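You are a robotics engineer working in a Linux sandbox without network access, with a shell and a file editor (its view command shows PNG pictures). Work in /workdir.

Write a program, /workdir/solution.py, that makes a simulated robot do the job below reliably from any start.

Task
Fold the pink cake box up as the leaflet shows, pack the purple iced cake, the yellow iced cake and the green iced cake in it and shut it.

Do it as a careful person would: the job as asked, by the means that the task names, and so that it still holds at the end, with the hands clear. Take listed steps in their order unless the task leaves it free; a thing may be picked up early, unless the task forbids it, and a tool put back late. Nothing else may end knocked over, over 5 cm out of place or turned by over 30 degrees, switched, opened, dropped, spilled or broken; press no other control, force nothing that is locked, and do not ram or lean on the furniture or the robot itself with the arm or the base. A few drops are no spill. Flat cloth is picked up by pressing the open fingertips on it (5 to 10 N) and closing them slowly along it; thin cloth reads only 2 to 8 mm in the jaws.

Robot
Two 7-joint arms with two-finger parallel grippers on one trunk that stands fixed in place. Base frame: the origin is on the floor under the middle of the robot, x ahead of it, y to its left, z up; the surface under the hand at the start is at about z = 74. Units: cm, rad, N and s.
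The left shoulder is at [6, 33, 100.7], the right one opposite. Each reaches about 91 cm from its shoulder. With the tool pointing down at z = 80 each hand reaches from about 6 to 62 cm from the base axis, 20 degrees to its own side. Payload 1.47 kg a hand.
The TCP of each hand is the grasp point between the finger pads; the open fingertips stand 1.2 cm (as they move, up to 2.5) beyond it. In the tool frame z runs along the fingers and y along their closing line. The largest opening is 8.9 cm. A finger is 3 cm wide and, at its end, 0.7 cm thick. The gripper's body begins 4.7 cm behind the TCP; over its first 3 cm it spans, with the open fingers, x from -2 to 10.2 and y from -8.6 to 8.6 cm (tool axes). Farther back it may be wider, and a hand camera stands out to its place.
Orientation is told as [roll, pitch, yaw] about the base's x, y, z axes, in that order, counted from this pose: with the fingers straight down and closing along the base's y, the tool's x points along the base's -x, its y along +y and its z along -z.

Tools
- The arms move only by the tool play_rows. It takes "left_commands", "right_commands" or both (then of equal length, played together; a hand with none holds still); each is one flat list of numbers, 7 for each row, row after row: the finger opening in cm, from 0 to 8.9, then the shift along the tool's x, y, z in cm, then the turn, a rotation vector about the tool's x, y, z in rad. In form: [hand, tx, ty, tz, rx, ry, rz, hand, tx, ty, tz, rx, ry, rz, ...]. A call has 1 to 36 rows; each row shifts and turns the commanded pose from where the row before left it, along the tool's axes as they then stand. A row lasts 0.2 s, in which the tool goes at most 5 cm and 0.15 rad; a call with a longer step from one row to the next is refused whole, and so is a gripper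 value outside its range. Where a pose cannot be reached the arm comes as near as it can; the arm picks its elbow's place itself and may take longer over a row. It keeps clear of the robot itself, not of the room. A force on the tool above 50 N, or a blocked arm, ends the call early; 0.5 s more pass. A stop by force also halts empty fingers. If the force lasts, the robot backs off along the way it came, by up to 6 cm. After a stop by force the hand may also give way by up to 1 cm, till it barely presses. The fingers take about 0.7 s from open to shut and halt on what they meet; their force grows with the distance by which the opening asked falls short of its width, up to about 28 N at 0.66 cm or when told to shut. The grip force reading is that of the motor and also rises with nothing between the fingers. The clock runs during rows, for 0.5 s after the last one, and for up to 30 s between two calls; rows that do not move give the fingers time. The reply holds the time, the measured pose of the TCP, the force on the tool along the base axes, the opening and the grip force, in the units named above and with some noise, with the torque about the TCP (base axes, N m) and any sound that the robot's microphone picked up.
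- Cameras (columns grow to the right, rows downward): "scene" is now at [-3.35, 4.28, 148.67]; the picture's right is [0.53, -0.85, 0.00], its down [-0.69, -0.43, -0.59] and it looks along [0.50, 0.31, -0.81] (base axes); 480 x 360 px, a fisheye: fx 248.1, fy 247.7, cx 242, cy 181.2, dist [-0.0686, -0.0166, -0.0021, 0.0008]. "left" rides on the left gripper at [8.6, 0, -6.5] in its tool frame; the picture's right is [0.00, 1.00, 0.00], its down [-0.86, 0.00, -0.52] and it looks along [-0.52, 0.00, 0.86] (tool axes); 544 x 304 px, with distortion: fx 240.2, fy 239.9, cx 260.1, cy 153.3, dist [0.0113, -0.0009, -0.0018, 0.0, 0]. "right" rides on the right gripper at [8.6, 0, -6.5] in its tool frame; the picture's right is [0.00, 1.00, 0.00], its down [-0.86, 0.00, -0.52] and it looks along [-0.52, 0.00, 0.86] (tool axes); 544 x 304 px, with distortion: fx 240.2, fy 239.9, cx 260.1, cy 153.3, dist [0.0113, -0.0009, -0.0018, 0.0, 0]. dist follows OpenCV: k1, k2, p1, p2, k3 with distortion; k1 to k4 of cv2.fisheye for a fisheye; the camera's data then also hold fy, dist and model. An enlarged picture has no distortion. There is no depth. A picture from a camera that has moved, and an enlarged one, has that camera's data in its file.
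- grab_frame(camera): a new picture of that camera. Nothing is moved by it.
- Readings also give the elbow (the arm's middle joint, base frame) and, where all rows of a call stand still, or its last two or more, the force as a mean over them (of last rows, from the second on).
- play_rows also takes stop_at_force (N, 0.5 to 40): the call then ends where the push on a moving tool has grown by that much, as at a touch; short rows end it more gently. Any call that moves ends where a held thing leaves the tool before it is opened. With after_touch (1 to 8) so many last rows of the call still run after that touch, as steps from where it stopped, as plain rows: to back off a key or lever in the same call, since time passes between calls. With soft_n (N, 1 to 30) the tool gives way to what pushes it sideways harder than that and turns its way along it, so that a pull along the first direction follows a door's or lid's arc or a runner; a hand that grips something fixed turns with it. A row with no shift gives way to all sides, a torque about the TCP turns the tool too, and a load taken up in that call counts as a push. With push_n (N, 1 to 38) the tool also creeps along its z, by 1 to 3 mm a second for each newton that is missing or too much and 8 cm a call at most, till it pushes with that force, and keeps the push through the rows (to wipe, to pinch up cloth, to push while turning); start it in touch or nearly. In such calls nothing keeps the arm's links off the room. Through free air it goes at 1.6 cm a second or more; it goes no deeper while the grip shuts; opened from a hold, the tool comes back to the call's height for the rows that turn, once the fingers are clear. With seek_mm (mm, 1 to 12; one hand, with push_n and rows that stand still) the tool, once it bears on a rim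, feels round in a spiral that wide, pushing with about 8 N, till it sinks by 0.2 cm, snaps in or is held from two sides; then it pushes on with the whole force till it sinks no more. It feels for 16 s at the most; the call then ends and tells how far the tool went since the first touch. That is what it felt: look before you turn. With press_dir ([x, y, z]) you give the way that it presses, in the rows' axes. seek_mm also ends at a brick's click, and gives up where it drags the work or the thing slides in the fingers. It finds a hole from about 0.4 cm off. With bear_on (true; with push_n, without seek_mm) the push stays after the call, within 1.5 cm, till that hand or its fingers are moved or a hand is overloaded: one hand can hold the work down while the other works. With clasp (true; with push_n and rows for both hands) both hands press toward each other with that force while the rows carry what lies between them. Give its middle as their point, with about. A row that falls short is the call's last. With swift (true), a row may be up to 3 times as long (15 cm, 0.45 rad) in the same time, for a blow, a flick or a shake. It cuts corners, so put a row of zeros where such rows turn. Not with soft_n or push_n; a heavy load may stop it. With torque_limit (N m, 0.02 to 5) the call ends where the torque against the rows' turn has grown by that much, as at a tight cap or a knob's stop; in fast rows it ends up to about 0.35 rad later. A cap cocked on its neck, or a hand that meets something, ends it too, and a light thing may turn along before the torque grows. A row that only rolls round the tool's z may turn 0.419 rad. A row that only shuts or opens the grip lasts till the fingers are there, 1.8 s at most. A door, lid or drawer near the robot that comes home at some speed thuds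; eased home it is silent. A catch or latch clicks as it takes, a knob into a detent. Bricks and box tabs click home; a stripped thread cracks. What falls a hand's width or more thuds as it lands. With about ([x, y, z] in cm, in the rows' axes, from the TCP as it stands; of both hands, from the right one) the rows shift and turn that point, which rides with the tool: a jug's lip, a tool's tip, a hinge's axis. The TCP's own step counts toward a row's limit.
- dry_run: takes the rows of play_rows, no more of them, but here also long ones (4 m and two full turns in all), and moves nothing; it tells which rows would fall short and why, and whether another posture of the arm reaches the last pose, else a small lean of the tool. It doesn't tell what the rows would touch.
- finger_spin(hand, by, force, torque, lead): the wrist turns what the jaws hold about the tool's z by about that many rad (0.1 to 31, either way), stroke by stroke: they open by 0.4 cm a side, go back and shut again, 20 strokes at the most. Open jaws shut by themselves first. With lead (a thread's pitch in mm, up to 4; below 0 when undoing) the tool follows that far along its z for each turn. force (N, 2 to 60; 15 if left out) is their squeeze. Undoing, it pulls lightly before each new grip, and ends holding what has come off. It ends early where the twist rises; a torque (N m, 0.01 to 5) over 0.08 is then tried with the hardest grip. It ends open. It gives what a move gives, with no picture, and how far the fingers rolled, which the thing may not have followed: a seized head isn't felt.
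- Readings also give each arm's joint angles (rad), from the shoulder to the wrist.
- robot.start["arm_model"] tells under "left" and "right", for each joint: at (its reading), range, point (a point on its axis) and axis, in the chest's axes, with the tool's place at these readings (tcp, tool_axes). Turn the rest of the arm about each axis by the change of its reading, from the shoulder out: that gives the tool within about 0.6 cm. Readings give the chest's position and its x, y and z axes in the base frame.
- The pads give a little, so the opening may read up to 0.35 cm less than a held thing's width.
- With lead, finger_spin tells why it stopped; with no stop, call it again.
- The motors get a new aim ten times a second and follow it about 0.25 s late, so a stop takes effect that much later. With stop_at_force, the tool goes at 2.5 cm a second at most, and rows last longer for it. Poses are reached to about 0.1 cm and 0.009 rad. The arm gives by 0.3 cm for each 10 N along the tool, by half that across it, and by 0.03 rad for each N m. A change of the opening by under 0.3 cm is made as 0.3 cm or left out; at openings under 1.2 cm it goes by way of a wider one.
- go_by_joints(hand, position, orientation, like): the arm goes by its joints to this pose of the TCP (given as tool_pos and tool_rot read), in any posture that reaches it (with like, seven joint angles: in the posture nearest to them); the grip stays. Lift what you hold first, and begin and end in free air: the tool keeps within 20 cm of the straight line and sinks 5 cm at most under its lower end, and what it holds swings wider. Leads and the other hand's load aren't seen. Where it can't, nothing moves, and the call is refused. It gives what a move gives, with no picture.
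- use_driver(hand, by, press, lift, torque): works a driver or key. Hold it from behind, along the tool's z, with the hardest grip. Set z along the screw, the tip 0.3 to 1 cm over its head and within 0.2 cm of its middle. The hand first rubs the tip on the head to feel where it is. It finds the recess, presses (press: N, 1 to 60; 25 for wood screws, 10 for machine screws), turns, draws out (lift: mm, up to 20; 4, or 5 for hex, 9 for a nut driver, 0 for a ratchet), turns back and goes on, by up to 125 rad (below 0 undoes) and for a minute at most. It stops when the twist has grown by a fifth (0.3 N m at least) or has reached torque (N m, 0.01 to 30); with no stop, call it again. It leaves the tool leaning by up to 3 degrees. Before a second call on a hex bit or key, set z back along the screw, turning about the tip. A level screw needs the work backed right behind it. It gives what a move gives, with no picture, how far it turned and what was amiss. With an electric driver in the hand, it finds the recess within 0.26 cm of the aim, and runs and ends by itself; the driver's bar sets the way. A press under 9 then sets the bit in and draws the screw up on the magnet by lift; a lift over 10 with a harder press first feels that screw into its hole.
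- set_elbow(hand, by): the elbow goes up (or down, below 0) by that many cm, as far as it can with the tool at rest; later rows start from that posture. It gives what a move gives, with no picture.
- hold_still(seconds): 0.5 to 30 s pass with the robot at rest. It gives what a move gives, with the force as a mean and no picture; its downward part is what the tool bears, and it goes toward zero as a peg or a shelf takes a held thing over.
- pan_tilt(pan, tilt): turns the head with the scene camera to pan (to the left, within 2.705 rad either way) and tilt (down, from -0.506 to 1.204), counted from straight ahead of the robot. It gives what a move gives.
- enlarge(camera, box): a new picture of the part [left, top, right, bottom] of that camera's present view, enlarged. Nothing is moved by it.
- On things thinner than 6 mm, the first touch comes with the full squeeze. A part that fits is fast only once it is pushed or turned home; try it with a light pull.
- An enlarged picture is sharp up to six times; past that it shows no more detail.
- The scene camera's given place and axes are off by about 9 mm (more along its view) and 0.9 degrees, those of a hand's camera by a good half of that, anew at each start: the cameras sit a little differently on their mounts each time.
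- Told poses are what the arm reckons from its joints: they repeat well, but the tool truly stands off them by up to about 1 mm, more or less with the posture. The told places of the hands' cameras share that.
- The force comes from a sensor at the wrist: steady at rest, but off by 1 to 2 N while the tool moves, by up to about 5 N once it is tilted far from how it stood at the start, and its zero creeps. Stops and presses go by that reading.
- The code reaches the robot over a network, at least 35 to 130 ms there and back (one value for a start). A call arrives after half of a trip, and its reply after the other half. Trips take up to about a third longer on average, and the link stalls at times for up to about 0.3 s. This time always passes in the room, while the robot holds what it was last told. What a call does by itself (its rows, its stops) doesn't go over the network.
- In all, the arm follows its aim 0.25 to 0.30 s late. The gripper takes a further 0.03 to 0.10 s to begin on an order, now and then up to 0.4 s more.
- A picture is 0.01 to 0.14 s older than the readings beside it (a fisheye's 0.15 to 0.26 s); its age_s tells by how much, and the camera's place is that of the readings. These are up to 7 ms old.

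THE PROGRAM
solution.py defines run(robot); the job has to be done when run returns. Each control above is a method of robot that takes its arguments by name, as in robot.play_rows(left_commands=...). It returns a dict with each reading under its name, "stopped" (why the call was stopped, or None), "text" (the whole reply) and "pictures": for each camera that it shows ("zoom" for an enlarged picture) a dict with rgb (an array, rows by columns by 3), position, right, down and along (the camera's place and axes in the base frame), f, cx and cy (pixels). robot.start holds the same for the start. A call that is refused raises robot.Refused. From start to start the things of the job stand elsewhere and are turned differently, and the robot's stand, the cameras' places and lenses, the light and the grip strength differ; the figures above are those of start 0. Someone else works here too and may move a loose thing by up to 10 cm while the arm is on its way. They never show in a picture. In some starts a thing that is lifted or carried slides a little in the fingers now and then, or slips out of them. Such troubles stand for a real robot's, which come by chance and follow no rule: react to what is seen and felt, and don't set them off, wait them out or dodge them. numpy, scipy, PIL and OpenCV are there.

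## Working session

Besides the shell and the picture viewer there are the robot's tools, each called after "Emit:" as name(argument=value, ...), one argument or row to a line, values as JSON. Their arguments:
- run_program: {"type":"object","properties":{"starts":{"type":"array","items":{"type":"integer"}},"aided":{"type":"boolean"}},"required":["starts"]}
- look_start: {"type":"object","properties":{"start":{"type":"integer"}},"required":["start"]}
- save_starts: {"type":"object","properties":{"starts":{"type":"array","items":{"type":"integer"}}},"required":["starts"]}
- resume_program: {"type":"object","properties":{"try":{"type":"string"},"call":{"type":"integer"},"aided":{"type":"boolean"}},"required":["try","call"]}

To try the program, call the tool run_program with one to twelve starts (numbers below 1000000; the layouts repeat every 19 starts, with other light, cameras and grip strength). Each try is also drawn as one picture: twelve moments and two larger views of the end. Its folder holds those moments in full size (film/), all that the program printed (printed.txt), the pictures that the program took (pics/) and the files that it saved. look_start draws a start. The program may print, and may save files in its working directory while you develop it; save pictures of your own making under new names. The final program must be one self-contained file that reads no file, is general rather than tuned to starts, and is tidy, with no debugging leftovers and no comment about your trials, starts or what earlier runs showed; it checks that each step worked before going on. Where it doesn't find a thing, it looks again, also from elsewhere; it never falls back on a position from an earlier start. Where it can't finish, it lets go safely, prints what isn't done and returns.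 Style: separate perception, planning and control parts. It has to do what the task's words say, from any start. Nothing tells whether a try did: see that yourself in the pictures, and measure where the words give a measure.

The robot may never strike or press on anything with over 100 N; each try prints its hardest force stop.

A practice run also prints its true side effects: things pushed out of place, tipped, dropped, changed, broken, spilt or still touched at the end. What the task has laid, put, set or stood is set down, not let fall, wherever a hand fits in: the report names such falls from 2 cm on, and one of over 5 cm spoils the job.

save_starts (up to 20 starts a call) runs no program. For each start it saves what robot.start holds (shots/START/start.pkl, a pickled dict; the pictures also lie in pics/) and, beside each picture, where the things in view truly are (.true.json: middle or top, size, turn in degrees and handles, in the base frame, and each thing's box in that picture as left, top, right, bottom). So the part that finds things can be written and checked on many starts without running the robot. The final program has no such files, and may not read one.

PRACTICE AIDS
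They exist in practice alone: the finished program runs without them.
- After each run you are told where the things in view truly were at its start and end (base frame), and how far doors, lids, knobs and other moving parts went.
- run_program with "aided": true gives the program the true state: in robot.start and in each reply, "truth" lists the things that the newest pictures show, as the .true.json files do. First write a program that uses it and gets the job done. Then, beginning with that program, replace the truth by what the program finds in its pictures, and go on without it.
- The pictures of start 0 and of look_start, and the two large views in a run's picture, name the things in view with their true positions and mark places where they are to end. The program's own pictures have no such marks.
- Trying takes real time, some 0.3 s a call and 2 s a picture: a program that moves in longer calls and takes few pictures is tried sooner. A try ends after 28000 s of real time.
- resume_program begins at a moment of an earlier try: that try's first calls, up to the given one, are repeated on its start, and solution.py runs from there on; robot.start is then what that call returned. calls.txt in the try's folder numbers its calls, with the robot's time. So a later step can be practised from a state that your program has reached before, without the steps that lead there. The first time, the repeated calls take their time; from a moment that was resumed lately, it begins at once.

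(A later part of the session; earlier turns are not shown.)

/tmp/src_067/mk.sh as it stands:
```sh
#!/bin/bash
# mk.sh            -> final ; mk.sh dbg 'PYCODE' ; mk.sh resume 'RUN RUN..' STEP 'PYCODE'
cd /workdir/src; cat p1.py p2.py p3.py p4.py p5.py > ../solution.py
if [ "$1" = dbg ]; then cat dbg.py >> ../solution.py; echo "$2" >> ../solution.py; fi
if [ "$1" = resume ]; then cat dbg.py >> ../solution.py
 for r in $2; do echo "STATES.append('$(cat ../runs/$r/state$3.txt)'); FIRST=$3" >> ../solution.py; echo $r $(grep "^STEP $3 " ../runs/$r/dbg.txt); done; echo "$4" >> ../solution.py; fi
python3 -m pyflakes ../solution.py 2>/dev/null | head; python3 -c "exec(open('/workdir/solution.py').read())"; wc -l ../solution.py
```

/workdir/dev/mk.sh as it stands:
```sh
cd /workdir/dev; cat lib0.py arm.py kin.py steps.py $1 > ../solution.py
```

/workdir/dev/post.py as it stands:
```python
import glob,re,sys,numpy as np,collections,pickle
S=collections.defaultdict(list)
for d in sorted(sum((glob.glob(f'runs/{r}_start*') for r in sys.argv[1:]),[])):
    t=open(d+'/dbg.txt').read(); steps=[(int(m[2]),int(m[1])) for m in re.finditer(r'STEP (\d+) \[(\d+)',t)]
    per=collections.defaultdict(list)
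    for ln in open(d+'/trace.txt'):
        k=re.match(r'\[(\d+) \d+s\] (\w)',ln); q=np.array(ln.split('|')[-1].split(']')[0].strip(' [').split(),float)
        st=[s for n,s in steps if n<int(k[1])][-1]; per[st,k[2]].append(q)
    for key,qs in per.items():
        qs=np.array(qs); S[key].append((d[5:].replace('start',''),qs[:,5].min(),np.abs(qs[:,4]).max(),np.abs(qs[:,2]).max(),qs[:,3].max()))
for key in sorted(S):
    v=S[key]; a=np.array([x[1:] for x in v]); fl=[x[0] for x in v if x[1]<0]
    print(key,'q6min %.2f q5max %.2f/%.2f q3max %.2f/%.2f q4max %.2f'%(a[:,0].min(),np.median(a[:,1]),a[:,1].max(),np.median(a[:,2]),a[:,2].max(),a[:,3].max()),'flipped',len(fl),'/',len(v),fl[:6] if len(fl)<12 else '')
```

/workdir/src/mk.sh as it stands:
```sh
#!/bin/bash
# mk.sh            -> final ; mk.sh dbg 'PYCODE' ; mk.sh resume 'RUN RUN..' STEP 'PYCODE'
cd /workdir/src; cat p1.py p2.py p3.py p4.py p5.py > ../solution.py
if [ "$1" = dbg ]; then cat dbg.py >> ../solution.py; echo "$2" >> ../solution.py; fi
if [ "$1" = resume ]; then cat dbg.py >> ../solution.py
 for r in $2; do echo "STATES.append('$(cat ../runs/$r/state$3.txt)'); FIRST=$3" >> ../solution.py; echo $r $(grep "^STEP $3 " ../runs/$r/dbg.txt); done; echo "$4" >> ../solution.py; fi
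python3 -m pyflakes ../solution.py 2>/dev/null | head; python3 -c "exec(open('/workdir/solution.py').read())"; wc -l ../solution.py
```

Emit:
run_program(
  starts=[12,31,50,16,35,54,32,2],
  aided=true,
)

```text
start 12: the program ran to its end; ended at 1135 s after 710 calls; force stops 0; side effects: none; picture: runs/090_start12/film.png
truly, at the start (base frame, cm): pink cake box middle [42.9, 19.6, 74.1], turned -128.0 degrees; purple iced cake middle [32.0, 46.2, 75.2], turned 37.0 degrees; pink cake box inside top [43.0, 19.4, 74.3], turned -128.0 degrees; yellow iced cake middle [50.1, 37.5, 75.2], turned -14.0 degrees; green iced cake middle [33.0, -1.6, 75.2], turned 155.0 degrees; pink cake box right back ear middle [43.0, 5.7, 74.1], turned to 0.0 degrees (shut 90.0, open 0.0); pink cake box right lid wing middle [50.4, 1.1, 74.1], turned to 0.0 degrees (shut 90.0, open 0.0); pink cake box inner wall middle [32.1, 28.1, 74.1], turned to 0.0 degrees (shut 90.0, open 0.0); pink cake box back wall middle [49.8, 14.1, 74.1], turned to -0.0 degrees (shut 90.0, open 0.0); pink cake box lid middle [56.3, 8.9, 74.1], turned to -0.0 degrees (shut 90.0, open 0.0); pink cake box right side middle [36.1, 11.1, 74.1], turned to 0.0 degrees (shut 90.0, open 0.0); pink cake box wall top middle [34.0, 26.6, 74.1], turned to -0.0 degrees (shut 90.0, open 0.0); pink cake box front wall middle [35.9, 25.0, 74.1], turned to -0.0 degrees (shut 90.0, open 0.0); pink cake box left front ear middle [42.5, 33.6, 74.1], turned to -0.0 degrees (shut 90.0, open 0.0); pink cake box lid flap middle [62.4, 4.0, 74.1], turned to 0.0 degrees (shut 90.0, open 0.0); pink cake box left lid wing middle [62.6, 16.4, 74.1], turned to 0.0 degrees (shut 90.0, open 0.0)
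truly, at the end (base frame, cm): pink cake box middle [40.9, 8.0, 74.1], turned -3.0 degrees; purple iced cake middle [36.0, 8.9, 75.5], turned 88.0 degrees; pink cake box inside top [41.0, 8.2, 74.3], turned -3.0 degrees; yellow iced cake middle [41.0, 8.7, 75.5], turned -93.0 degrees; green iced cake middle [45.8, 8.3, 75.5], turned 86.0 degrees; napkin middle [48.0, -29.4, 75.9], its own corners [[46.6, -32.1, 74.0], [37.5, -27.7, 74.1], [46.8, -20.9, 74.6], [60.9, -36.5, 74.1]], 24% lying open; pink cake box wall top middle [40.7, 1.6, 78.5], turned to 81.2 degrees (shut 90.0, open 0.0); pink cake box front wall middle [40.6, 1.3, 76.3], turned to 89.4 degrees (shut 90.0, open 0.0); pink cake box inner wall middle [40.7, 2.0, 76.4], turned to 97.7 degrees (shut 90.0, open 0.0); pink cake box lid flap middle [40.7, 2.5, 76.9], turned to 87.1 degrees (shut 90.0, open 0.0); pink cake box left front ear middle [34.7, 1.9, 76.3], turned to 89.6 degrees (shut 90.0, open 0.0); pink cake box right front ear middle [46.6, 1.4, 76.3], turned to 89.6 degrees (shut 90.0, open 0.0); pink cake box back wall middle [41.3, 14.8, 76.3], turned to 87.0 degrees (shut 90.0, open 0.0); pink cake box left back ear middle [35.0, 14.6, 76.3], turned to 89.3 degrees (shut 90.0, open 0.0); pink cake box right back ear middle [47.4, 14.0, 76.3], turned to 89.4 degrees (shut 90.0, open 0.0); pink cake box lid middle [41.0, 8.7, 78.5], turned to 92.2 degrees (shut 90.0, open 0.0)
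truly, parts that move: pink cake box right back ear turns from 90 (shut) to 0 (open) degrees: 0 at the start, -70.5 to 143.9 on the way, 89.4 at the end; pink cake box right lid wing turns from 90 (shut) to 0 (open) degrees: 0 at the start, 0 to 158.2 on the way, 93.9 at the end; pink cake box inner wall turns from 90 (shut) to 0 (open) degrees: 0 at the start, 0 to 109.3 on the way, 97.7 at the end; pink cake box back wall turns from 90 (shut) to 0 (open) degrees: -0 at the start, -0.2 to 90.6 on the way, 87 at the end; pink cake box lid turns from 90 (shut) to 0 (open) degrees: -0 at the start, -0.2 to 92.2 on the way, 92.2 at the end; pink cake box right side turns from 90 (shut) to 0 (open) degrees: 0 at the start, -0.1 to 158.2 on the way, 90.5 at the end; pink cake box wall top turns from 90 (shut) to 0 (open) degrees: -0 at the start, -0.1 to 99.1 on the way, 81.2 at the end; pink cake box front wall turns from 90 (shut) to 0 (open) degrees: -0 at the start, -0 to 91.3 on the way, 89.4 at the end
The box is folded, packed and shut.
END [710 1135s] real 1415

start 31: the program ran to its end; ended at 1142 s after 717 calls; force stops 0; side effects: none; picture: runs/090_start31/film.png
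truly, at the start (base frame, cm): pink cake box middle [42.9, 19.6, 74.1], turned -128.0 degrees; purple iced cake middle [32.0, 46.2, 75.2], turned 37.0 degrees; pink cake box inside top [43.0, 19.4, 74.3], turned -128.0 degrees; yellow iced cake middle [50.1, 37.5, 75.2], turned -14.0 degrees; green iced cake middle [33.0, -1.6, 75.2], turned 155.0 degrees; pink cake box right back ear middle [43.0, 5.7, 74.1], turned to 0.0 degrees (shut 90.0, open 0.0); pink cake box inner wall middle [32.1, 28.1, 74.1], turned to 0.0 degrees (shut 90.0, open 0.0); pink cake box right lid wing middle [50.4, 1.1, 74.1], turned to 0.0 degrees (shut 90.0, open 0.0); pink cake box left front ear middle [42.5, 33.6, 74.1], turned to -0.0 degrees (shut 90.0, open 0.0); pink cake box wall top middle [34.0, 26.6, 74.1], turned to -0.0 degrees (shut 90.0, open 0.0); pink cake box back wall middle [49.8, 14.1, 74.1], turned to -0.0 degrees (shut 90.0, open 0.0); pink cake box lid middle [56.3, 8.9, 74.1], turned to -0.0 degrees (shut 90.0, open 0.0); pink cake box front wall middle [35.9, 25.0, 74.1], turned to -0.0 degrees (shut 90.0, open 0.0); pink cake box right side middle [36.1, 11.1, 74.1], turned to 0.0 degrees (shut 90.0, open 0.0); pink cake box lid flap middle [62.4, 4.0, 74.1], turned to 0.0 degrees (shut 90.0, open 0.0); pink cake box left side middle [49.6, 28.0, 74.1], turned to 0.0 degrees (shut 90.0, open 0.0)
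truly, at the end (base frame, cm): pink cake box middle [41.6, 8.0, 74.1], turned -2.0 degrees; purple iced cake middle [36.9, 9.0, 75.5], turned 86.0 degrees; pink cake box inside top [41.6, 8.1, 74.3], turned -2.0 degrees; yellow iced cake middle [41.6, 8.9, 75.5], turned -92.0 degrees; green iced cake middle [46.5, 8.4, 75.5], turned 87.0 degrees; napkin middle [48.0, -29.4, 75.9], its own corners [[46.6, -32.1, 74.0], [37.5, -27.7, 74.1], [46.8, -20.9, 74.6], [60.9, -36.5, 74.1]], 24% lying open; pink cake box wall top middle [41.4, 1.6, 78.5], turned to 80.6 degrees (shut 90.0, open 0.0); pink cake box front wall middle [41.3, 1.3, 76.3], turned to 89.4 degrees (shut 90.0, open 0.0); pink cake box inner wall middle [41.4, 2.0, 76.4], turned to 98.3 degrees (shut 90.0, open 0.0); pink cake box left front ear middle [35.4, 1.9, 76.3], turned to 89.6 degrees (shut 90.0, open 0.0); pink cake box lid flap middle [41.4, 2.5, 76.6], turned to 86.1 degrees (shut 90.0, open 0.0); pink cake box right front ear middle [47.3, 1.4, 76.3], turned to 89.5 degrees (shut 90.0, open 0.0); pink cake box back wall middle [41.9, 14.7, 76.3], turned to 87.1 degrees (shut 90.0, open 0.0); pink cake box left back ear middle [35.7, 14.6, 76.3], turned to 89.4 degrees (shut 90.0, open 0.0); pink cake box right back ear middle [48.1, 14.1, 76.3], turned to 89.3 degrees (shut 90.0, open 0.0); pink cake box lid middle [41.7, 8.7, 78.4], turned to 93.4 degrees (shut 90.0, open 0.0)
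truly, parts that move: pink cake box right back ear turns from 90 (shut) to 0 (open) degrees: 0 at the start, -68.4 to 141 on the way, 89.3 at the end; pink cake box inner wall turns from 90 (shut) to 0 (open) degrees: 0 at the start, 0 to 109.4 on the way, 98.3 at the end; pink cake box right lid wing turns from 90 (shut) to 0 (open) degrees: 0 at the start, 0 to 158.7 on the way, 94.2 at the end; pink cake box left front ear turns from 90 (shut) to 0 (open) degrees: -0 at the start, -65.8 to 150.4 on the way, 89.6 at the end; pink cake box wall top turns from 90 (shut) to 0 (open) degrees: -0 at the start, -0.1 to 99 on the way, 80.6 at the end; pink cake box back wall turns from 90 (shut) to 0 (open) degrees: -0 at the start, -0.3 to 90.6 on the way, 87.1 at the end; pink cake box lid turns from 90 (shut) to 0 (open) degrees: -0 at the start, -0.2 to 93.4 on the way, 93.4 at the end; pink cake box front wall turns from 90 (shut) to 0 (open) degrees: -0 at the start, -0 to 91.1 on the way, 89.4 at the end
The box is folded, packed and shut.
END [717 1142s] real 1442

start 50: the program ran to its end; ended at 1168 s after 712 calls; force stops 0; side effects: none; picture: runs/090_start50/film.png
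truly, at the start (base frame, cm): pink cake box middle [42.9, 19.6, 74.1], turned -128.0 degrees; purple iced cake middle [32.0, 46.2, 75.2], turned 37.0 degrees; pink cake box inside top [43.0, 19.4, 74.3], turned -128.0 degrees; yellow iced cake middle [50.1, 37.5, 75.2], turned -14.0 degrees; green iced cake middle [33.0, -1.6, 75.2], turned 155.0 degrees; pink cake box right back ear middle [43.0, 5.7, 74.1], turned to 0.0 degrees (shut 90.0, open 0.0); pink cake box back wall middle [49.8, 14.1, 74.1], turned to -0.0 degrees (shut 90.0, open 0.0); pink cake box right lid wing middle [50.4, 1.1, 74.1], turned to 0.0 degrees (shut 90.0, open 0.0); pink cake box right side middle [36.1, 11.1, 74.1], turned to 0.0 degrees (shut 90.0, open 0.0); pink cake box lid middle [56.3, 8.9, 74.1], turned to -0.0 degrees (shut 90.0, open 0.0); pink cake box lid flap middle [62.4, 4.0, 74.1], turned to 0.0 degrees (shut 90.0, open 0.0); pink cake box left back ear middle [56.4, 22.5, 74.1], turned to 0.0 degrees (shut 90.0, open 0.0); pink cake box inner wall middle [32.1, 28.1, 74.1], turned to 0.0 degrees (shut 90.0, open 0.0); pink cake box right front ear middle [29.1, 16.7, 74.1], turned to -0.0 degrees (shut 90.0, open 0.0); pink cake box left lid wing middle [62.6, 16.4, 74.1], turned to 0.0 degrees (shut 90.0, open 0.0); pink cake box front wall middle [35.9, 25.0, 74.1], turned to -0.0 degrees (shut 90.0, open 0.0)
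truly, at the end (base frame, cm): pink cake box middle [40.9, 7.6, 74.1], turned -4.0 degrees; purple iced cake middle [35.9, 8.4, 75.5], turned 86.0 degrees; pink cake box inside top [40.9, 7.8, 74.3], turned -4.0 degrees; yellow iced cake middle [40.8, 8.0, 75.5], turned -95.0 degrees; green iced cake middle [45.9, 7.9, 75.5], turned 85.0 degrees; napkin middle [48.0, -29.4, 75.9], its own corners [[46.6, -32.1, 74.0], [37.5, -27.7, 74.1], [46.8, -20.9, 74.6], [60.9, -36.5, 74.1]], 24% lying open; pink cake box wall top middle [40.5, 1.3, 78.5], turned to 81.1 degrees (shut 90.0, open 0.0); pink cake box front wall middle [40.4, 1.0, 76.3], turned to 89.4 degrees (shut 90.0, open 0.0); pink cake box inner wall middle [40.5, 1.7, 76.4], turned to 97.8 degrees (shut 90.0, open 0.0); pink cake box lid flap middle [40.5, 2.1, 76.6], turned to 86.1 degrees (shut 90.0, open 0.0); pink cake box left front ear middle [34.6, 1.8, 76.3], turned to 89.6 degrees (shut 90.0, open 0.0); pink cake box right front ear middle [46.3, 0.9, 76.3], turned to 89.6 degrees (shut 90.0, open 0.0); pink cake box back wall middle [41.4, 14.4, 76.3], turned to 87.1 degrees (shut 90.0, open 0.0); pink cake box left back ear middle [35.2, 14.4, 76.3], turned to 89.4 degrees (shut 90.0, open 0.0); pink cake box right back ear middle [47.6, 13.5, 76.2], turned to 89.4 degrees (shut 90.0, open 0.0); pink cake box lid middle [41.0, 8.4, 78.4], turned to 93.3 degrees (shut 90.0, open 0.0)
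truly, parts that move: pink cake box right back ear turns from 90 (shut) to 0 (open) degrees: 0 at the start, -70.4 to 144.9 on the way, 89.4 at the end; pink cake box back wall turns from 90 (shut) to 0 (open) degrees: -0 at the start, -0.3 to 90.6 on the way, 87.1 at the end; pink cake box right lid wing turns from 90 (shut) to 0 (open) degrees: 0 at the start, 0 to 158.1 on the way, 93.9 at the end; pink cake box right side turns from 90 (shut) to 0 (open) degrees: 0 at the start, -0.1 to 158.1 on the way, 91 at the end; pink cake box lid turns from 90 (shut) to 0 (open) degrees: -0 at the start, -0.2 to 93.3 on the way, 93.3 at the end; pink cake box lid flap turns from 90 (shut) to 0 (open) degrees: 0 at the start, 0 to 122.7 on the way, 86.1 at the end; pink cake box left back ear turns from 90 (shut) to 0 (open) degrees: 0 at the start, -71.3 to 144.8 on the way, 89.4 at the end; pink cake box inner wall turns from 90 (shut) to 0 (open) degrees: 0 at the start, 0 to 109.4 on the way, 97.8 at the end
The box is folded, packed and shut.
END [712 1168s] real 1415

start 16: the program ran to its end; ended at 1141 s after 691 calls; force stops 0; side effects: none; picture: runs/090_start16/film.png
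truly, at the start (base frame, cm): pink cake box middle [40.8, 30.7, 74.1], turned -111.0 degrees; purple iced cake middle [30.6, 54.7, 75.2], turned 54.0 degrees; pink cake box inside top [41.0, 30.7, 74.3], turned -111.0 degrees; yellow iced cake middle [53.1, 48.9, 75.2], turned 127.0 degrees; green iced cake middle [38.4, 11.5, 75.2], turned 13.0 degrees; pink cake box right back ear middle [45.1, 17.5, 74.1], turned to 0.0 degrees (shut 90.0, open 0.0); pink cake box right lid wing middle [53.5, 15.3, 74.1], turned to 0.0 degrees (shut 90.0, open 0.0); pink cake box inner wall middle [28.0, 35.7, 74.1], turned to 0.0 degrees (shut 90.0, open 0.0); pink cake box wall top middle [30.3, 34.8, 74.1], turned to -0.0 degrees (shut 90.0, open 0.0); pink cake box front wall middle [32.6, 33.9, 74.1], turned to -0.0 degrees (shut 90.0, open 0.0); pink cake box right side middle [36.9, 20.6, 74.1], turned to 0.0 degrees (shut 90.0, open 0.0); pink cake box left front ear middle [36.3, 44.0, 74.1], turned to -0.0 degrees (shut 90.0, open 0.0); pink cake box back wall middle [49.0, 27.5, 74.1], turned to -0.0 degrees (shut 90.0, open 0.0); pink cake box left side middle [44.7, 40.8, 74.1], turned to 0.0 degrees (shut 90.0, open 0.0); pink cake box lid middle [56.8, 24.5, 74.1], turned to -0.0 degrees (shut 90.0, open 0.0); pink cake box right front ear middle [28.5, 23.9, 74.1], turned to -0.0 degrees (shut 90.0, open 0.0)
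truly, at the end (base frame, cm): pink cake box middle [44.3, 17.3, 74.1], turned -1.0 degrees; purple iced cake middle [39.3, 17.8, 75.5], turned 88.0 degrees; pink cake box inside top [44.3, 17.5, 74.3], turned -1.0 degrees; yellow iced cake middle [44.3, 17.9, 75.5], turned 92.0 degrees; green iced cake middle [49.1, 17.8, 75.5], turned 88.0 degrees; napkin middle [53.0, -19.4, 75.9], its own corners [[51.6, -22.1, 74.0], [42.5, -17.7, 74.1], [51.8, -10.9, 74.6], [65.9, -26.5, 74.1]], 24% lying open; pink cake box wall top middle [44.2, 10.9, 78.5], turned to 81.2 degrees (shut 90.0, open 0.0); pink cake box front wall middle [44.2, 10.6, 76.3], turned to 89.4 degrees (shut 90.0, open 0.0); pink cake box left front ear middle [38.3, 11.0, 76.2], turned to 89.6 degrees (shut 90.0, open 0.0); pink cake box inner wall middle [44.2, 11.3, 76.4], turned to 97.8 degrees (shut 90.0, open 0.0); pink cake box lid flap middle [44.2, 11.8, 76.4], turned to 85.1 degrees (shut 90.0, open 0.0); pink cake box right front ear middle [50.1, 10.9, 76.3], turned to 89.6 degrees (shut 90.0, open 0.0); pink cake box back wall middle [44.4, 24.1, 76.3], turned to 87.2 degrees (shut 90.0, open 0.0); pink cake box left back ear middle [38.2, 23.7, 76.2], turned to 89.4 degrees (shut 90.0, open 0.0); pink cake box right back ear middle [50.5, 23.6, 76.2], turned to 89.4 degrees (shut 90.0, open 0.0); pink cake box lid middle [44.3, 18.0, 78.3], turned to 94.5 degrees (shut 90.0, open 0.0)
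truly, parts that move: pink cake box right back ear turns from 90 (shut) to 0 (open) degrees: 0 at the start, -70.6 to 145.2 on the way, 89.4 at the end; pink cake box right lid wing turns from 90 (shut) to 0 (open) degrees: 0 at the start, 0 to 159.4 on the way, 94.6 at the end; pink cake box inner wall turns from 90 (shut) to 0 (open) degrees: 0 at the start, 0 to 109 on the way, 97.8 at the end; pink cake box wall top turns from 90 (shut) to 0 (open) degrees: -0 at the start, -0.1 to 99.2 on the way, 81.2 at the end; pink cake box front wall turns from 90 (shut) to 0 (open) degrees: -0 at the start, -0 to 90.6 on the way, 89.4 at the end; pink cake box right side turns from 90 (shut) to 0 (open) degrees: 0 at the start, -0.1 to 158.2 on the way, 90.9 at the end; pink cake box left front ear turns from 90 (shut) to 0 (open) degrees: -0 at the start, -72.2 to 148.3 on the way, 89.6 at the end; pink cake box back wall turns from 90 (shut) to 0 (open) degrees: -0 at the start, -0.3 to 90.6 on the way, 87.2 at the end
The box is folded, packed and shut.
END [691 1141s] real 1363

start 35: the program ran to its end; ended at 1110 s after 665 calls; force stops 0; side effects: none; picture: runs/090_start35/film.png
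truly, at the start (base frame, cm): pink cake box middle [40.8, 30.7, 74.1], turned -111.0 degrees; purple iced cake middle [30.6, 54.7, 75.2], turned 54.0 degrees; pink cake box inside top [41.0, 30.7, 74.3], turned -111.0 degrees; yellow iced cake middle [53.0, 49.0, 75.2], turned 127.0 degrees; green iced cake middle [38.4, 11.5, 75.2], turned 13.0 degrees; pink cake box right lid wing middle [53.5, 15.3, 74.1], turned to 0.0 degrees (shut 90.0, open 0.0); pink cake box right back ear middle [45.1, 17.5, 74.1], turned to 0.0 degrees (shut 90.0, open 0.0); napkin middle [53.1, -19.4, 75.9], its own corners [[51.6, -22.1, 74.0], [42.6, -17.7, 74.1], [51.8, -10.9, 74.6], [65.9, -26.5, 74.1]], 24% lying open; pink cake box right side middle [36.9, 20.6, 74.1], turned to 0.0 degrees (shut 90.0, open 0.0); pink cake box left front ear middle [36.3, 44.1, 74.1], turned to -0.0 degrees (shut 90.0, open 0.0); pink cake box left side middle [44.7, 40.8, 74.1], turned to 0.0 degrees (shut 90.0, open 0.0); pink cake box lid middle [56.8, 24.6, 74.1], turned to -0.0 degrees (shut 90.0, open 0.0); pink cake box back wall middle [49.0, 27.6, 74.1], turned to -0.0 degrees (shut 90.0, open 0.0); pink cake box lid flap middle [64.1, 21.7, 74.1], turned to 0.0 degrees (shut 90.0, open 0.0); pink cake box wall top middle [30.2, 34.8, 74.1], turned to -0.0 degrees (shut 90.0, open 0.0); pink cake box front wall middle [32.6, 33.9, 74.1], turned to -0.0 degrees (shut 90.0, open 0.0)
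truly, at the end (base frame, cm): pink cake box middle [44.6, 16.9, 74.1], turned -1.0 degrees; purple iced cake middle [39.8, 17.3, 75.5], turned 88.0 degrees; pink cake box inside top [44.6, 17.0, 74.3], turned -1.0 degrees; yellow iced cake middle [44.7, 17.4, 75.5], turned 92.0 degrees; green iced cake middle [49.5, 17.3, 75.5], turned 89.0 degrees; napkin middle [53.1, -19.4, 75.9], its own corners [[51.6, -22.1, 74.0], [42.6, -17.7, 74.1], [51.8, -10.9, 74.6], [65.9, -26.5, 74.1]], 24% lying open; pink cake box wall top middle [44.5, 10.5, 78.5], turned to 81.1 degrees (shut 90.0, open 0.0); pink cake box front wall middle [44.5, 10.2, 76.3], turned to 89.4 degrees (shut 90.0, open 0.0); pink cake box left front ear middle [38.6, 10.6, 76.3], turned to 89.6 degrees (shut 90.0, open 0.0); pink cake box inner wall middle [44.5, 10.9, 76.4], turned to 97.8 degrees (shut 90.0, open 0.0); pink cake box lid flap middle [44.5, 11.3, 76.7], turned to 86.2 degrees (shut 90.0, open 0.0); pink cake box right front ear middle [50.4, 10.4, 76.3], turned to 89.6 degrees (shut 90.0, open 0.0); pink cake box back wall middle [44.6, 23.6, 76.3], turned to 87.1 degrees (shut 90.0, open 0.0); pink cake box left back ear middle [38.5, 23.3, 76.3], turned to 89.4 degrees (shut 90.0, open 0.0); pink cake box right back ear middle [50.8, 23.1, 76.2], turned to 89.4 degrees (shut 90.0, open 0.0); pink cake box lid middle [44.6, 17.6, 78.4], turned to 93.3 degrees (shut 90.0, open 0.0)
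truly, parts that move: pink cake box right lid wing turns from 90 (shut) to 0 (open) degrees: 0 at the start, 0 to 158.5 on the way, 94.2 at the end; pink cake box right back ear turns from 90 (shut) to 0 (open) degrees: 0 at the start, -70.5 to 144.8 on the way, 89.4 at the end; pink cake box right side turns from 90 (shut) to 0 (open) degrees: 0 at the start, -0.1 to 158.1 on the way, 91 at the end; pink cake box left front ear turns from 90 (shut) to 0 (open) degrees: -0 at the start, -70.4 to 149.8 on the way, 89.6 at the end; pink cake box left side turns from 90 (shut) to 0 (open) degrees: 0 at the start, 0 to 158.1 on the way, 90.6 at the end; pink cake box lid turns from 90 (shut) to 0 (open) degrees: -0 at the start, -0.2 to 93.3 on the way, 93.3 at the end; pink cake box back wall turns from 90 (shut) to 0 (open) degrees: -0 at the start, -0.3 to 90.6 on the way, 87.1 at the end; pink cake box lid flap turns from 90 (shut) to 0 (open) degrees: 0 at the start, 0 to 122.4 on the way, 86.2 at the end
The box is folded, packed and shut.
END [665 1110s] real 1369

start 54: the program ran to its end; ended at 1142 s after 691 calls; force stops 0; side effects: none; picture: runs/090_start54/film.png
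truly, at the start (base frame, cm): pink cake box middle [40.8, 30.7, 74.1], turned -111.0 degrees; purple iced cake middle [30.6, 54.7, 75.2], turned 54.0 degrees; pink cake box inside top [41.0, 30.7, 74.3], turned -111.0 degrees; yellow iced cake middle [53.0, 49.0, 75.2], turned 127.0 degrees; green iced cake middle [38.4, 11.5, 75.2], turned 13.0 degrees; pink cake box left front ear middle [36.3, 44.1, 74.1], turned to -0.0 degrees (shut 90.0, open 0.0); pink cake box left side middle [44.7, 40.8, 74.1], turned to 0.0 degrees (shut 90.0, open 0.0); pink cake box right back ear middle [45.1, 17.5, 74.1], turned to 0.0 degrees (shut 90.0, open 0.0); pink cake box right side middle [36.9, 20.6, 74.1], turned to 0.0 degrees (shut 90.0, open 0.0); pink cake box right lid wing middle [53.5, 15.3, 74.1], turned to 0.0 degrees (shut 90.0, open 0.0); pink cake box wall top middle [30.2, 34.8, 74.1], turned to -0.0 degrees (shut 90.0, open 0.0); pink cake box front wall middle [32.6, 33.9, 74.1], turned to -0.0 degrees (shut 90.0, open 0.0); pink cake box inner wall middle [28.0, 35.7, 74.1], turned to 0.0 degrees (shut 90.0, open 0.0); pink cake box left back ear middle [52.9, 37.6, 74.1], turned to 0.0 degrees (shut 90.0, open 0.0); pink cake box right front ear middle [28.5, 23.9, 74.1], turned to -0.0 degrees (shut 90.0, open 0.0); napkin middle [53.1, -19.4, 75.9], its own corners [[51.6, -22.1, 74.0], [42.6, -17.7, 74.1], [51.8, -10.9, 74.6], [65.9, -26.5, 74.1]], 24% lying open
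truly, at the end (base frame, cm): pink cake box middle [44.8, 17.2, 74.1], turned -1.0 degrees; purple iced cake middle [39.7, 18.0, 75.5], turned 87.0 degrees; pink cake box inside top [44.8, 17.4, 74.3], turned -1.0 degrees; yellow iced cake middle [44.5, 17.9, 75.5], turned 91.0 degrees; green iced cake middle [49.9, 17.7, 75.5], turned 88.0 degrees; napkin middle [53.1, -19.4, 75.9], its own corners [[51.6, -22.1, 74.0], [42.6, -17.7, 74.1], [51.8, -10.9, 74.6], [65.9, -26.5, 74.1]], 24% lying open; pink cake box wall top middle [44.6, 10.8, 78.5], turned to 81.7 degrees (shut 90.0, open 0.0); pink cake box front wall middle [44.6, 10.5, 76.3], turned to 89.4 degrees (shut 90.0, open 0.0); pink cake box inner wall middle [44.6, 11.2, 76.4], turned to 97.3 degrees (shut 90.0, open 0.0); pink cake box left front ear middle [38.7, 11.0, 76.3], turned to 89.5 degrees (shut 90.0, open 0.0); pink cake box lid flap middle [44.7, 11.7, 76.7], turned to 86.3 degrees (shut 90.0, open 0.0); pink cake box right front ear middle [50.6, 10.7, 76.3], turned to 89.6 degrees (shut 90.0, open 0.0); pink cake box back wall middle [45.0, 24.0, 76.3], turned to 87.1 degrees (shut 90.0, open 0.0); pink cake box left back ear middle [38.8, 23.7, 76.3], turned to 89.3 degrees (shut 90.0, open 0.0); pink cake box right back ear middle [51.1, 23.4, 76.3], turned to 89.4 degrees (shut 90.0, open 0.0); pink cake box lid middle [44.8, 17.9, 78.4], turned to 93.2 degrees (shut 90.0, open 0.0)
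truly, parts that move: pink cake box left front ear turns from 90 (shut) to 0 (open) degrees: -0 at the start, -68.8 to 149.4 on the way, 89.5 at the end; pink cake box left side turns from 90 (shut) to 0 (open) degrees: 0 at the start, 0 to 157.6 on the way, 90 at the end; pink cake box right back ear turns from 90 (shut) to 0 (open) degrees: 0 at the start, -70.2 to 143.1 on the way, 89.4 at the end; pink cake box right side turns from 90 (shut) to 0 (open) degrees: 0 at the start, -0.1 to 158 on the way, 90.6 at the end; pink cake box right lid wing turns from 90 (shut) to 0 (open) degrees: 0 at the start, 0 to 159.2 on the way, 94.6 at the end; pink cake box wall top turns from 90 (shut) to 0 (open) degrees: -0 at the start, -0.1 to 99 on the way, 81.7 at the end; pink cake box front wall turns from 90 (shut) to 0 (open) degrees: -0 at the start, -0 to 90.9 on the way, 89.4 at the end; pink cake box inner wall turns from 90 (shut) to 0 (open) degrees: 0 at the start, 0 to 108.8 on the way, 97.3 at the end
The box is folded, packed and shut.
END [691 1142s] real 1373

start 32: the program ran to its end; ended at 1100 s after 665 calls; force stops 0; side effects: none; picture: runs/090_start32/film.png
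truly, at the start (base frame, cm): pink cake box middle [41.3, 20.3, 74.1], turned -64.0 degrees; purple iced cake middle [33.2, 47.2, 75.2], turned -1.0 degrees; pink cake box inside top [41.5, 20.3, 74.3], turned -64.0 degrees; yellow iced cake middle [45.8, 44.2, 75.2], turned -77.0 degrees; green iced cake middle [39.3, -2.4, 75.2], turned 12.0 degrees; pink cake box left side middle [36.5, 30.0, 74.1], turned to 0.0 degrees (shut 90.0, open 0.0); pink cake box left front ear middle [28.4, 25.9, 74.1], turned to -0.0 degrees (shut 90.0, open 0.0); pink cake box left back ear middle [44.4, 33.8, 74.1], turned to 0.0 degrees (shut 90.0, open 0.0); pink cake box right side middle [46.1, 10.6, 74.1], turned to 0.0 degrees (shut 90.0, open 0.0); pink cake box right front ear middle [38.0, 6.6, 74.1], turned to -0.0 degrees (shut 90.0, open 0.0); pink cake box front wall middle [33.4, 16.3, 74.1], turned to -0.0 degrees (shut 90.0, open 0.0); pink cake box wall top middle [31.2, 15.2, 74.1], turned to -0.0 degrees (shut 90.0, open 0.0); pink cake box right back ear middle [54.0, 14.5, 74.1], turned to 0.0 degrees (shut 90.0, open 0.0); pink cake box inner wall middle [29.0, 14.2, 74.1], turned to 0.0 degrees (shut 90.0, open 0.0); pink cake box left lid wing middle [52.5, 36.8, 74.1], turned to 0.0 degrees (shut 90.0, open 0.0); pink cake box back wall middle [49.2, 24.2, 74.1], turned to -0.0 degrees (shut 90.0, open 0.0)
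truly, at the end (base frame, cm): pink cake box middle [43.5, 7.8, 74.1], turned -4.0 degrees; purple iced cake middle [38.7, 8.7, 75.5], turned 87.0 degrees; pink cake box inside top [43.5, 8.0, 74.3], turned -4.0 degrees; yellow iced cake middle [43.5, 8.3, 75.5], turned -92.0 degrees; green iced cake middle [48.5, 8.0, 75.5], turned 86.0 degrees; napkin middle [53.0, -29.4, 75.9], its own corners [[51.6, -32.1, 74.0], [42.5, -27.7, 74.1], [51.8, -20.9, 74.6], [65.9, -36.5, 74.1]], 24% lying open; pink cake box wall top middle [43.0, 1.5, 78.5], turned to 81.8 degrees (shut 90.0, open 0.0); pink cake box front wall middle [43.0, 1.1, 76.3], turned to 89.4 degrees (shut 90.0, open 0.0); pink cake box inner wall middle [43.1, 1.8, 76.4], turned to 97.2 degrees (shut 90.0, open 0.0); pink cake box lid flap middle [43.1, 2.3, 76.6], turned to 85.9 degrees (shut 90.0, open 0.0); pink cake box left front ear middle [37.1, 1.9, 76.3], turned to 89.6 degrees (shut 90.0, open 0.0); pink cake box right front ear middle [48.9, 1.0, 76.3], turned to 89.6 degrees (shut 90.0, open 0.0); pink cake box left back ear middle [37.8, 14.6, 76.2], turned to 89.4 degrees (shut 90.0, open 0.0); pink cake box back wall middle [44.0, 14.5, 76.3], turned to 87.1 degrees (shut 90.0, open 0.0); pink cake box right back ear middle [50.1, 13.7, 76.3], turned to 89.4 degrees (shut 90.0, open 0.0); pink cake box lid middle [43.5, 8.5, 78.4], turned to 93.6 degrees (shut 90.0, open 0.0)
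truly, parts that move: pink cake box left side turns from 90 (shut) to 0 (open) degrees: 0 at the start, 0 to 158 on the way, 91 at the end; pink cake box left front ear turns from 90 (shut) to 0 (open) degrees: -0 at the start, -70.3 to 145.9 on the way, 89.6 at the end; pink cake box left back ear turns from 90 (shut) to 0 (open) degrees: 0 at the start, -70.3 to 145 on the way, 89.4 at the end; pink cake box right side turns from 90 (shut) to 0 (open) degrees: 0 at the start, 0 to 158.4 on the way, 90.3 at the end; pink cake box right front ear turns from 90 (shut) to 0 (open) degrees: -0 at the start, -71.3 to 147.2 on the way, 89.6 at the end; pink cake box front wall turns from 90 (shut) to 0 (open) degrees: -0 at the start, -0 to 90.7 on the way, 89.4 at the end; pink cake box wall top turns from 90 (shut) to 0 (open) degrees: -0 at the start, -0.1 to 98.9 on the way, 81.8 at the end; pink cake box right back ear turns from 90 (shut) to 0 (open) degrees: 0 at the start, -71.2 to 143.8 on the way, 89.4 at the end
The box is folded, packed and shut.
END [665 1100s] real 1331

start 2: the program ran to its end; ended at 1105 s after 692 calls; force stops 0; side effects: none; picture: runs/090_start2/film.png
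truly, at the start (base frame, cm): pink cake box middle [42.5, 16.7, 74.1], turned -82.0 degrees; purple iced cake middle [38.0, 40.0, 75.2], turned -63.0 degrees; pink cake box inside top [42.6, 16.7, 74.3], turned -82.0 degrees; yellow iced cake middle [56.6, 38.7, 75.2], turned -8.0 degrees; green iced cake middle [40.4, -4.1, 75.2], turned 41.0 degrees; pink cake box left front ear middle [32.1, 26.2, 74.1], turned to -0.0 degrees (shut 90.0, open 0.0); pink cake box right side middle [43.9, 6.0, 74.1], turned to 0.0 degrees (shut 90.0, open 0.0); pink cake box right back ear middle [52.6, 7.2, 74.1], turned to 0.0 degrees (shut 90.0, open 0.0); pink cake box right front ear middle [34.9, 4.8, 74.1], turned to -0.0 degrees (shut 90.0, open 0.0); pink cake box back wall middle [51.2, 17.9, 74.1], turned to -0.0 degrees (shut 90.0, open 0.0); pink cake box left side middle [41.0, 27.4, 74.1], turned to 0.0 degrees (shut 90.0, open 0.0); pink cake box front wall middle [33.7, 15.6, 74.1], turned to -0.0 degrees (shut 90.0, open 0.0); pink cake box right lid wing middle [61.0, 9.3, 74.1], turned to 0.0 degrees (shut 90.0, open 0.0); pink cake box wall top middle [31.2, 15.2, 74.1], turned to -0.0 degrees (shut 90.0, open 0.0); pink cake box lid middle [59.4, 19.0, 74.1], turned to -0.0 degrees (shut 90.0, open 0.0); pink cake box inner wall middle [28.8, 14.9, 74.1], turned to -0.0 degrees (shut 90.0, open 0.0)
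truly, at the end (base frame, cm): pink cake box middle [47.3, 2.5, 74.1], turned -3.0 degrees; purple iced cake middle [42.4, 3.3, 75.5], turned -92.0 degrees; pink cake box inside top [47.4, 2.6, 74.3], turned -3.0 degrees; yellow iced cake middle [47.5, 3.1, 75.5], turned 87.0 degrees; green iced cake middle [52.4, 2.8, 75.5], turned 87.0 degrees; napkin middle [58.1, -34.4, 75.9], its own corners [[56.6, -37.1, 74.0], [47.6, -32.7, 74.1], [56.8, -25.9, 74.6], [70.9, -41.4, 74.1]], 24% lying open; pink cake box wall top middle [47.0, -3.9, 78.5], turned to 81.4 degrees (shut 90.0, open 0.0); pink cake box front wall middle [47.0, -4.2, 76.3], turned to 89.4 degrees (shut 90.0, open 0.0); pink cake box inner wall middle [47.0, -3.5, 76.4], turned to 97.6 degrees (shut 90.0, open 0.0); pink cake box lid flap middle [47.1, -3.1, 76.8], turned to 86.8 degrees (shut 90.0, open 0.0); pink cake box right front ear middle [53.0, -4.2, 76.3], turned to 89.5 degrees (shut 90.0, open 0.0); pink cake box back wall middle [47.7, 9.2, 76.3], turned to 87.0 degrees (shut 90.0, open 0.0); pink cake box left back ear middle [41.5, 9.1, 76.3], turned to 89.4 degrees (shut 90.0, open 0.0); pink cake box right back ear middle [53.9, 8.5, 76.3], turned to 89.3 degrees (shut 90.0, open 0.0); pink cake box lid middle [47.4, 3.2, 78.5], turned to 92.6 degrees (shut 90.0, open 0.0); pink cake box left lid wing middle [39.2, 3.3, 76.9], turned to 91.2 degrees (shut 90.0, open 0.0)
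truly, parts that move: pink cake box left front ear turns from 90 (shut) to 0 (open) degrees: -0 at the start, -70.3 to 149.8 on the way, 89.6 at the end; pink cake box right side turns from 90 (shut) to 0 (open) degrees: 0 at the start, -0.1 to 157.7 on the way, 90 at the end; pink cake box right back ear turns from 90 (shut) to 0 (open) degrees: 0 at the start, -68.8 to 142.6 on the way, 89.3 at the end; pink cake box right front ear turns from 90 (shut) to 0 (open) degrees: -0 at the start, -68.8 to 147.1 on the way, 89.5 at the end; pink cake box back wall turns from 90 (shut) to 0 (open) degrees: -0 at the start, -0.2 to 90.6 on the way, 87 at the end; pink cake box left side turns from 90 (shut) to 0 (open) degrees: 0 at the start, 0 to 158 on the way, 90.9 at the end; pink cake box front wall turns from 90 (shut) to 0 (open) degrees: -0 at the start, -0 to 90.7 on the way, 89.4 at the end; pink cake box right lid wing turns from 90 (shut) to 0 (open) degrees: 0 at the start, 0 to 159.8 on the way, 94.9 at the end
The box is folded, packed and shut.
END [692 1105s] real 1384
```

```bash
cd /workdir; python3 dev/post.py 090 | grep -v "flipped 0"; grep -h "SHORT" runs/090_*/dbg.txt | awk '{print $4}' | sort | uniq -c; src/mk.sh; awk 'length>120' solution.py | wc -l; grep -n "print(\|open(" solution.py; cp solution.py dev/keep/final4.py; rm -rf dev/keep/src4; cp -r src dev/keep/src4; md5sum solution.py
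```

```text
(3, 'r') q6min -0.84 q5max 0.60/1.07 q3max 0.09/0.20 q4max 2.62 flipped 8 / 8 ['090_12', '090_16', '090_2', '090_31', '090_32', '090_35']
(6, 'r') q6min -0.72 q5max 0.54/1.03 q3max 0.08/0.18 q4max 2.74 flipped 8 / 8 ['090_12', '090_16', '090_2', '090_31', '090_32', '090_35']
(11, 'r') q6min -0.01 q5max 1.99/2.14 q3max 0.26/0.62 q4max 1.93 flipped 2 / 8 ['090_16', '090_35']
     16 left
     40 right
1793 ../solution.py
0
1223:        print('Not done: ' + ', '.join(step[0] for step in steps) if steps else 'The box is folded, packed and shut.')
1231:                print(f'Could not {title}: {trouble}')
c004e0e8e398eb61f5eac12342f861f9  solution.py
```

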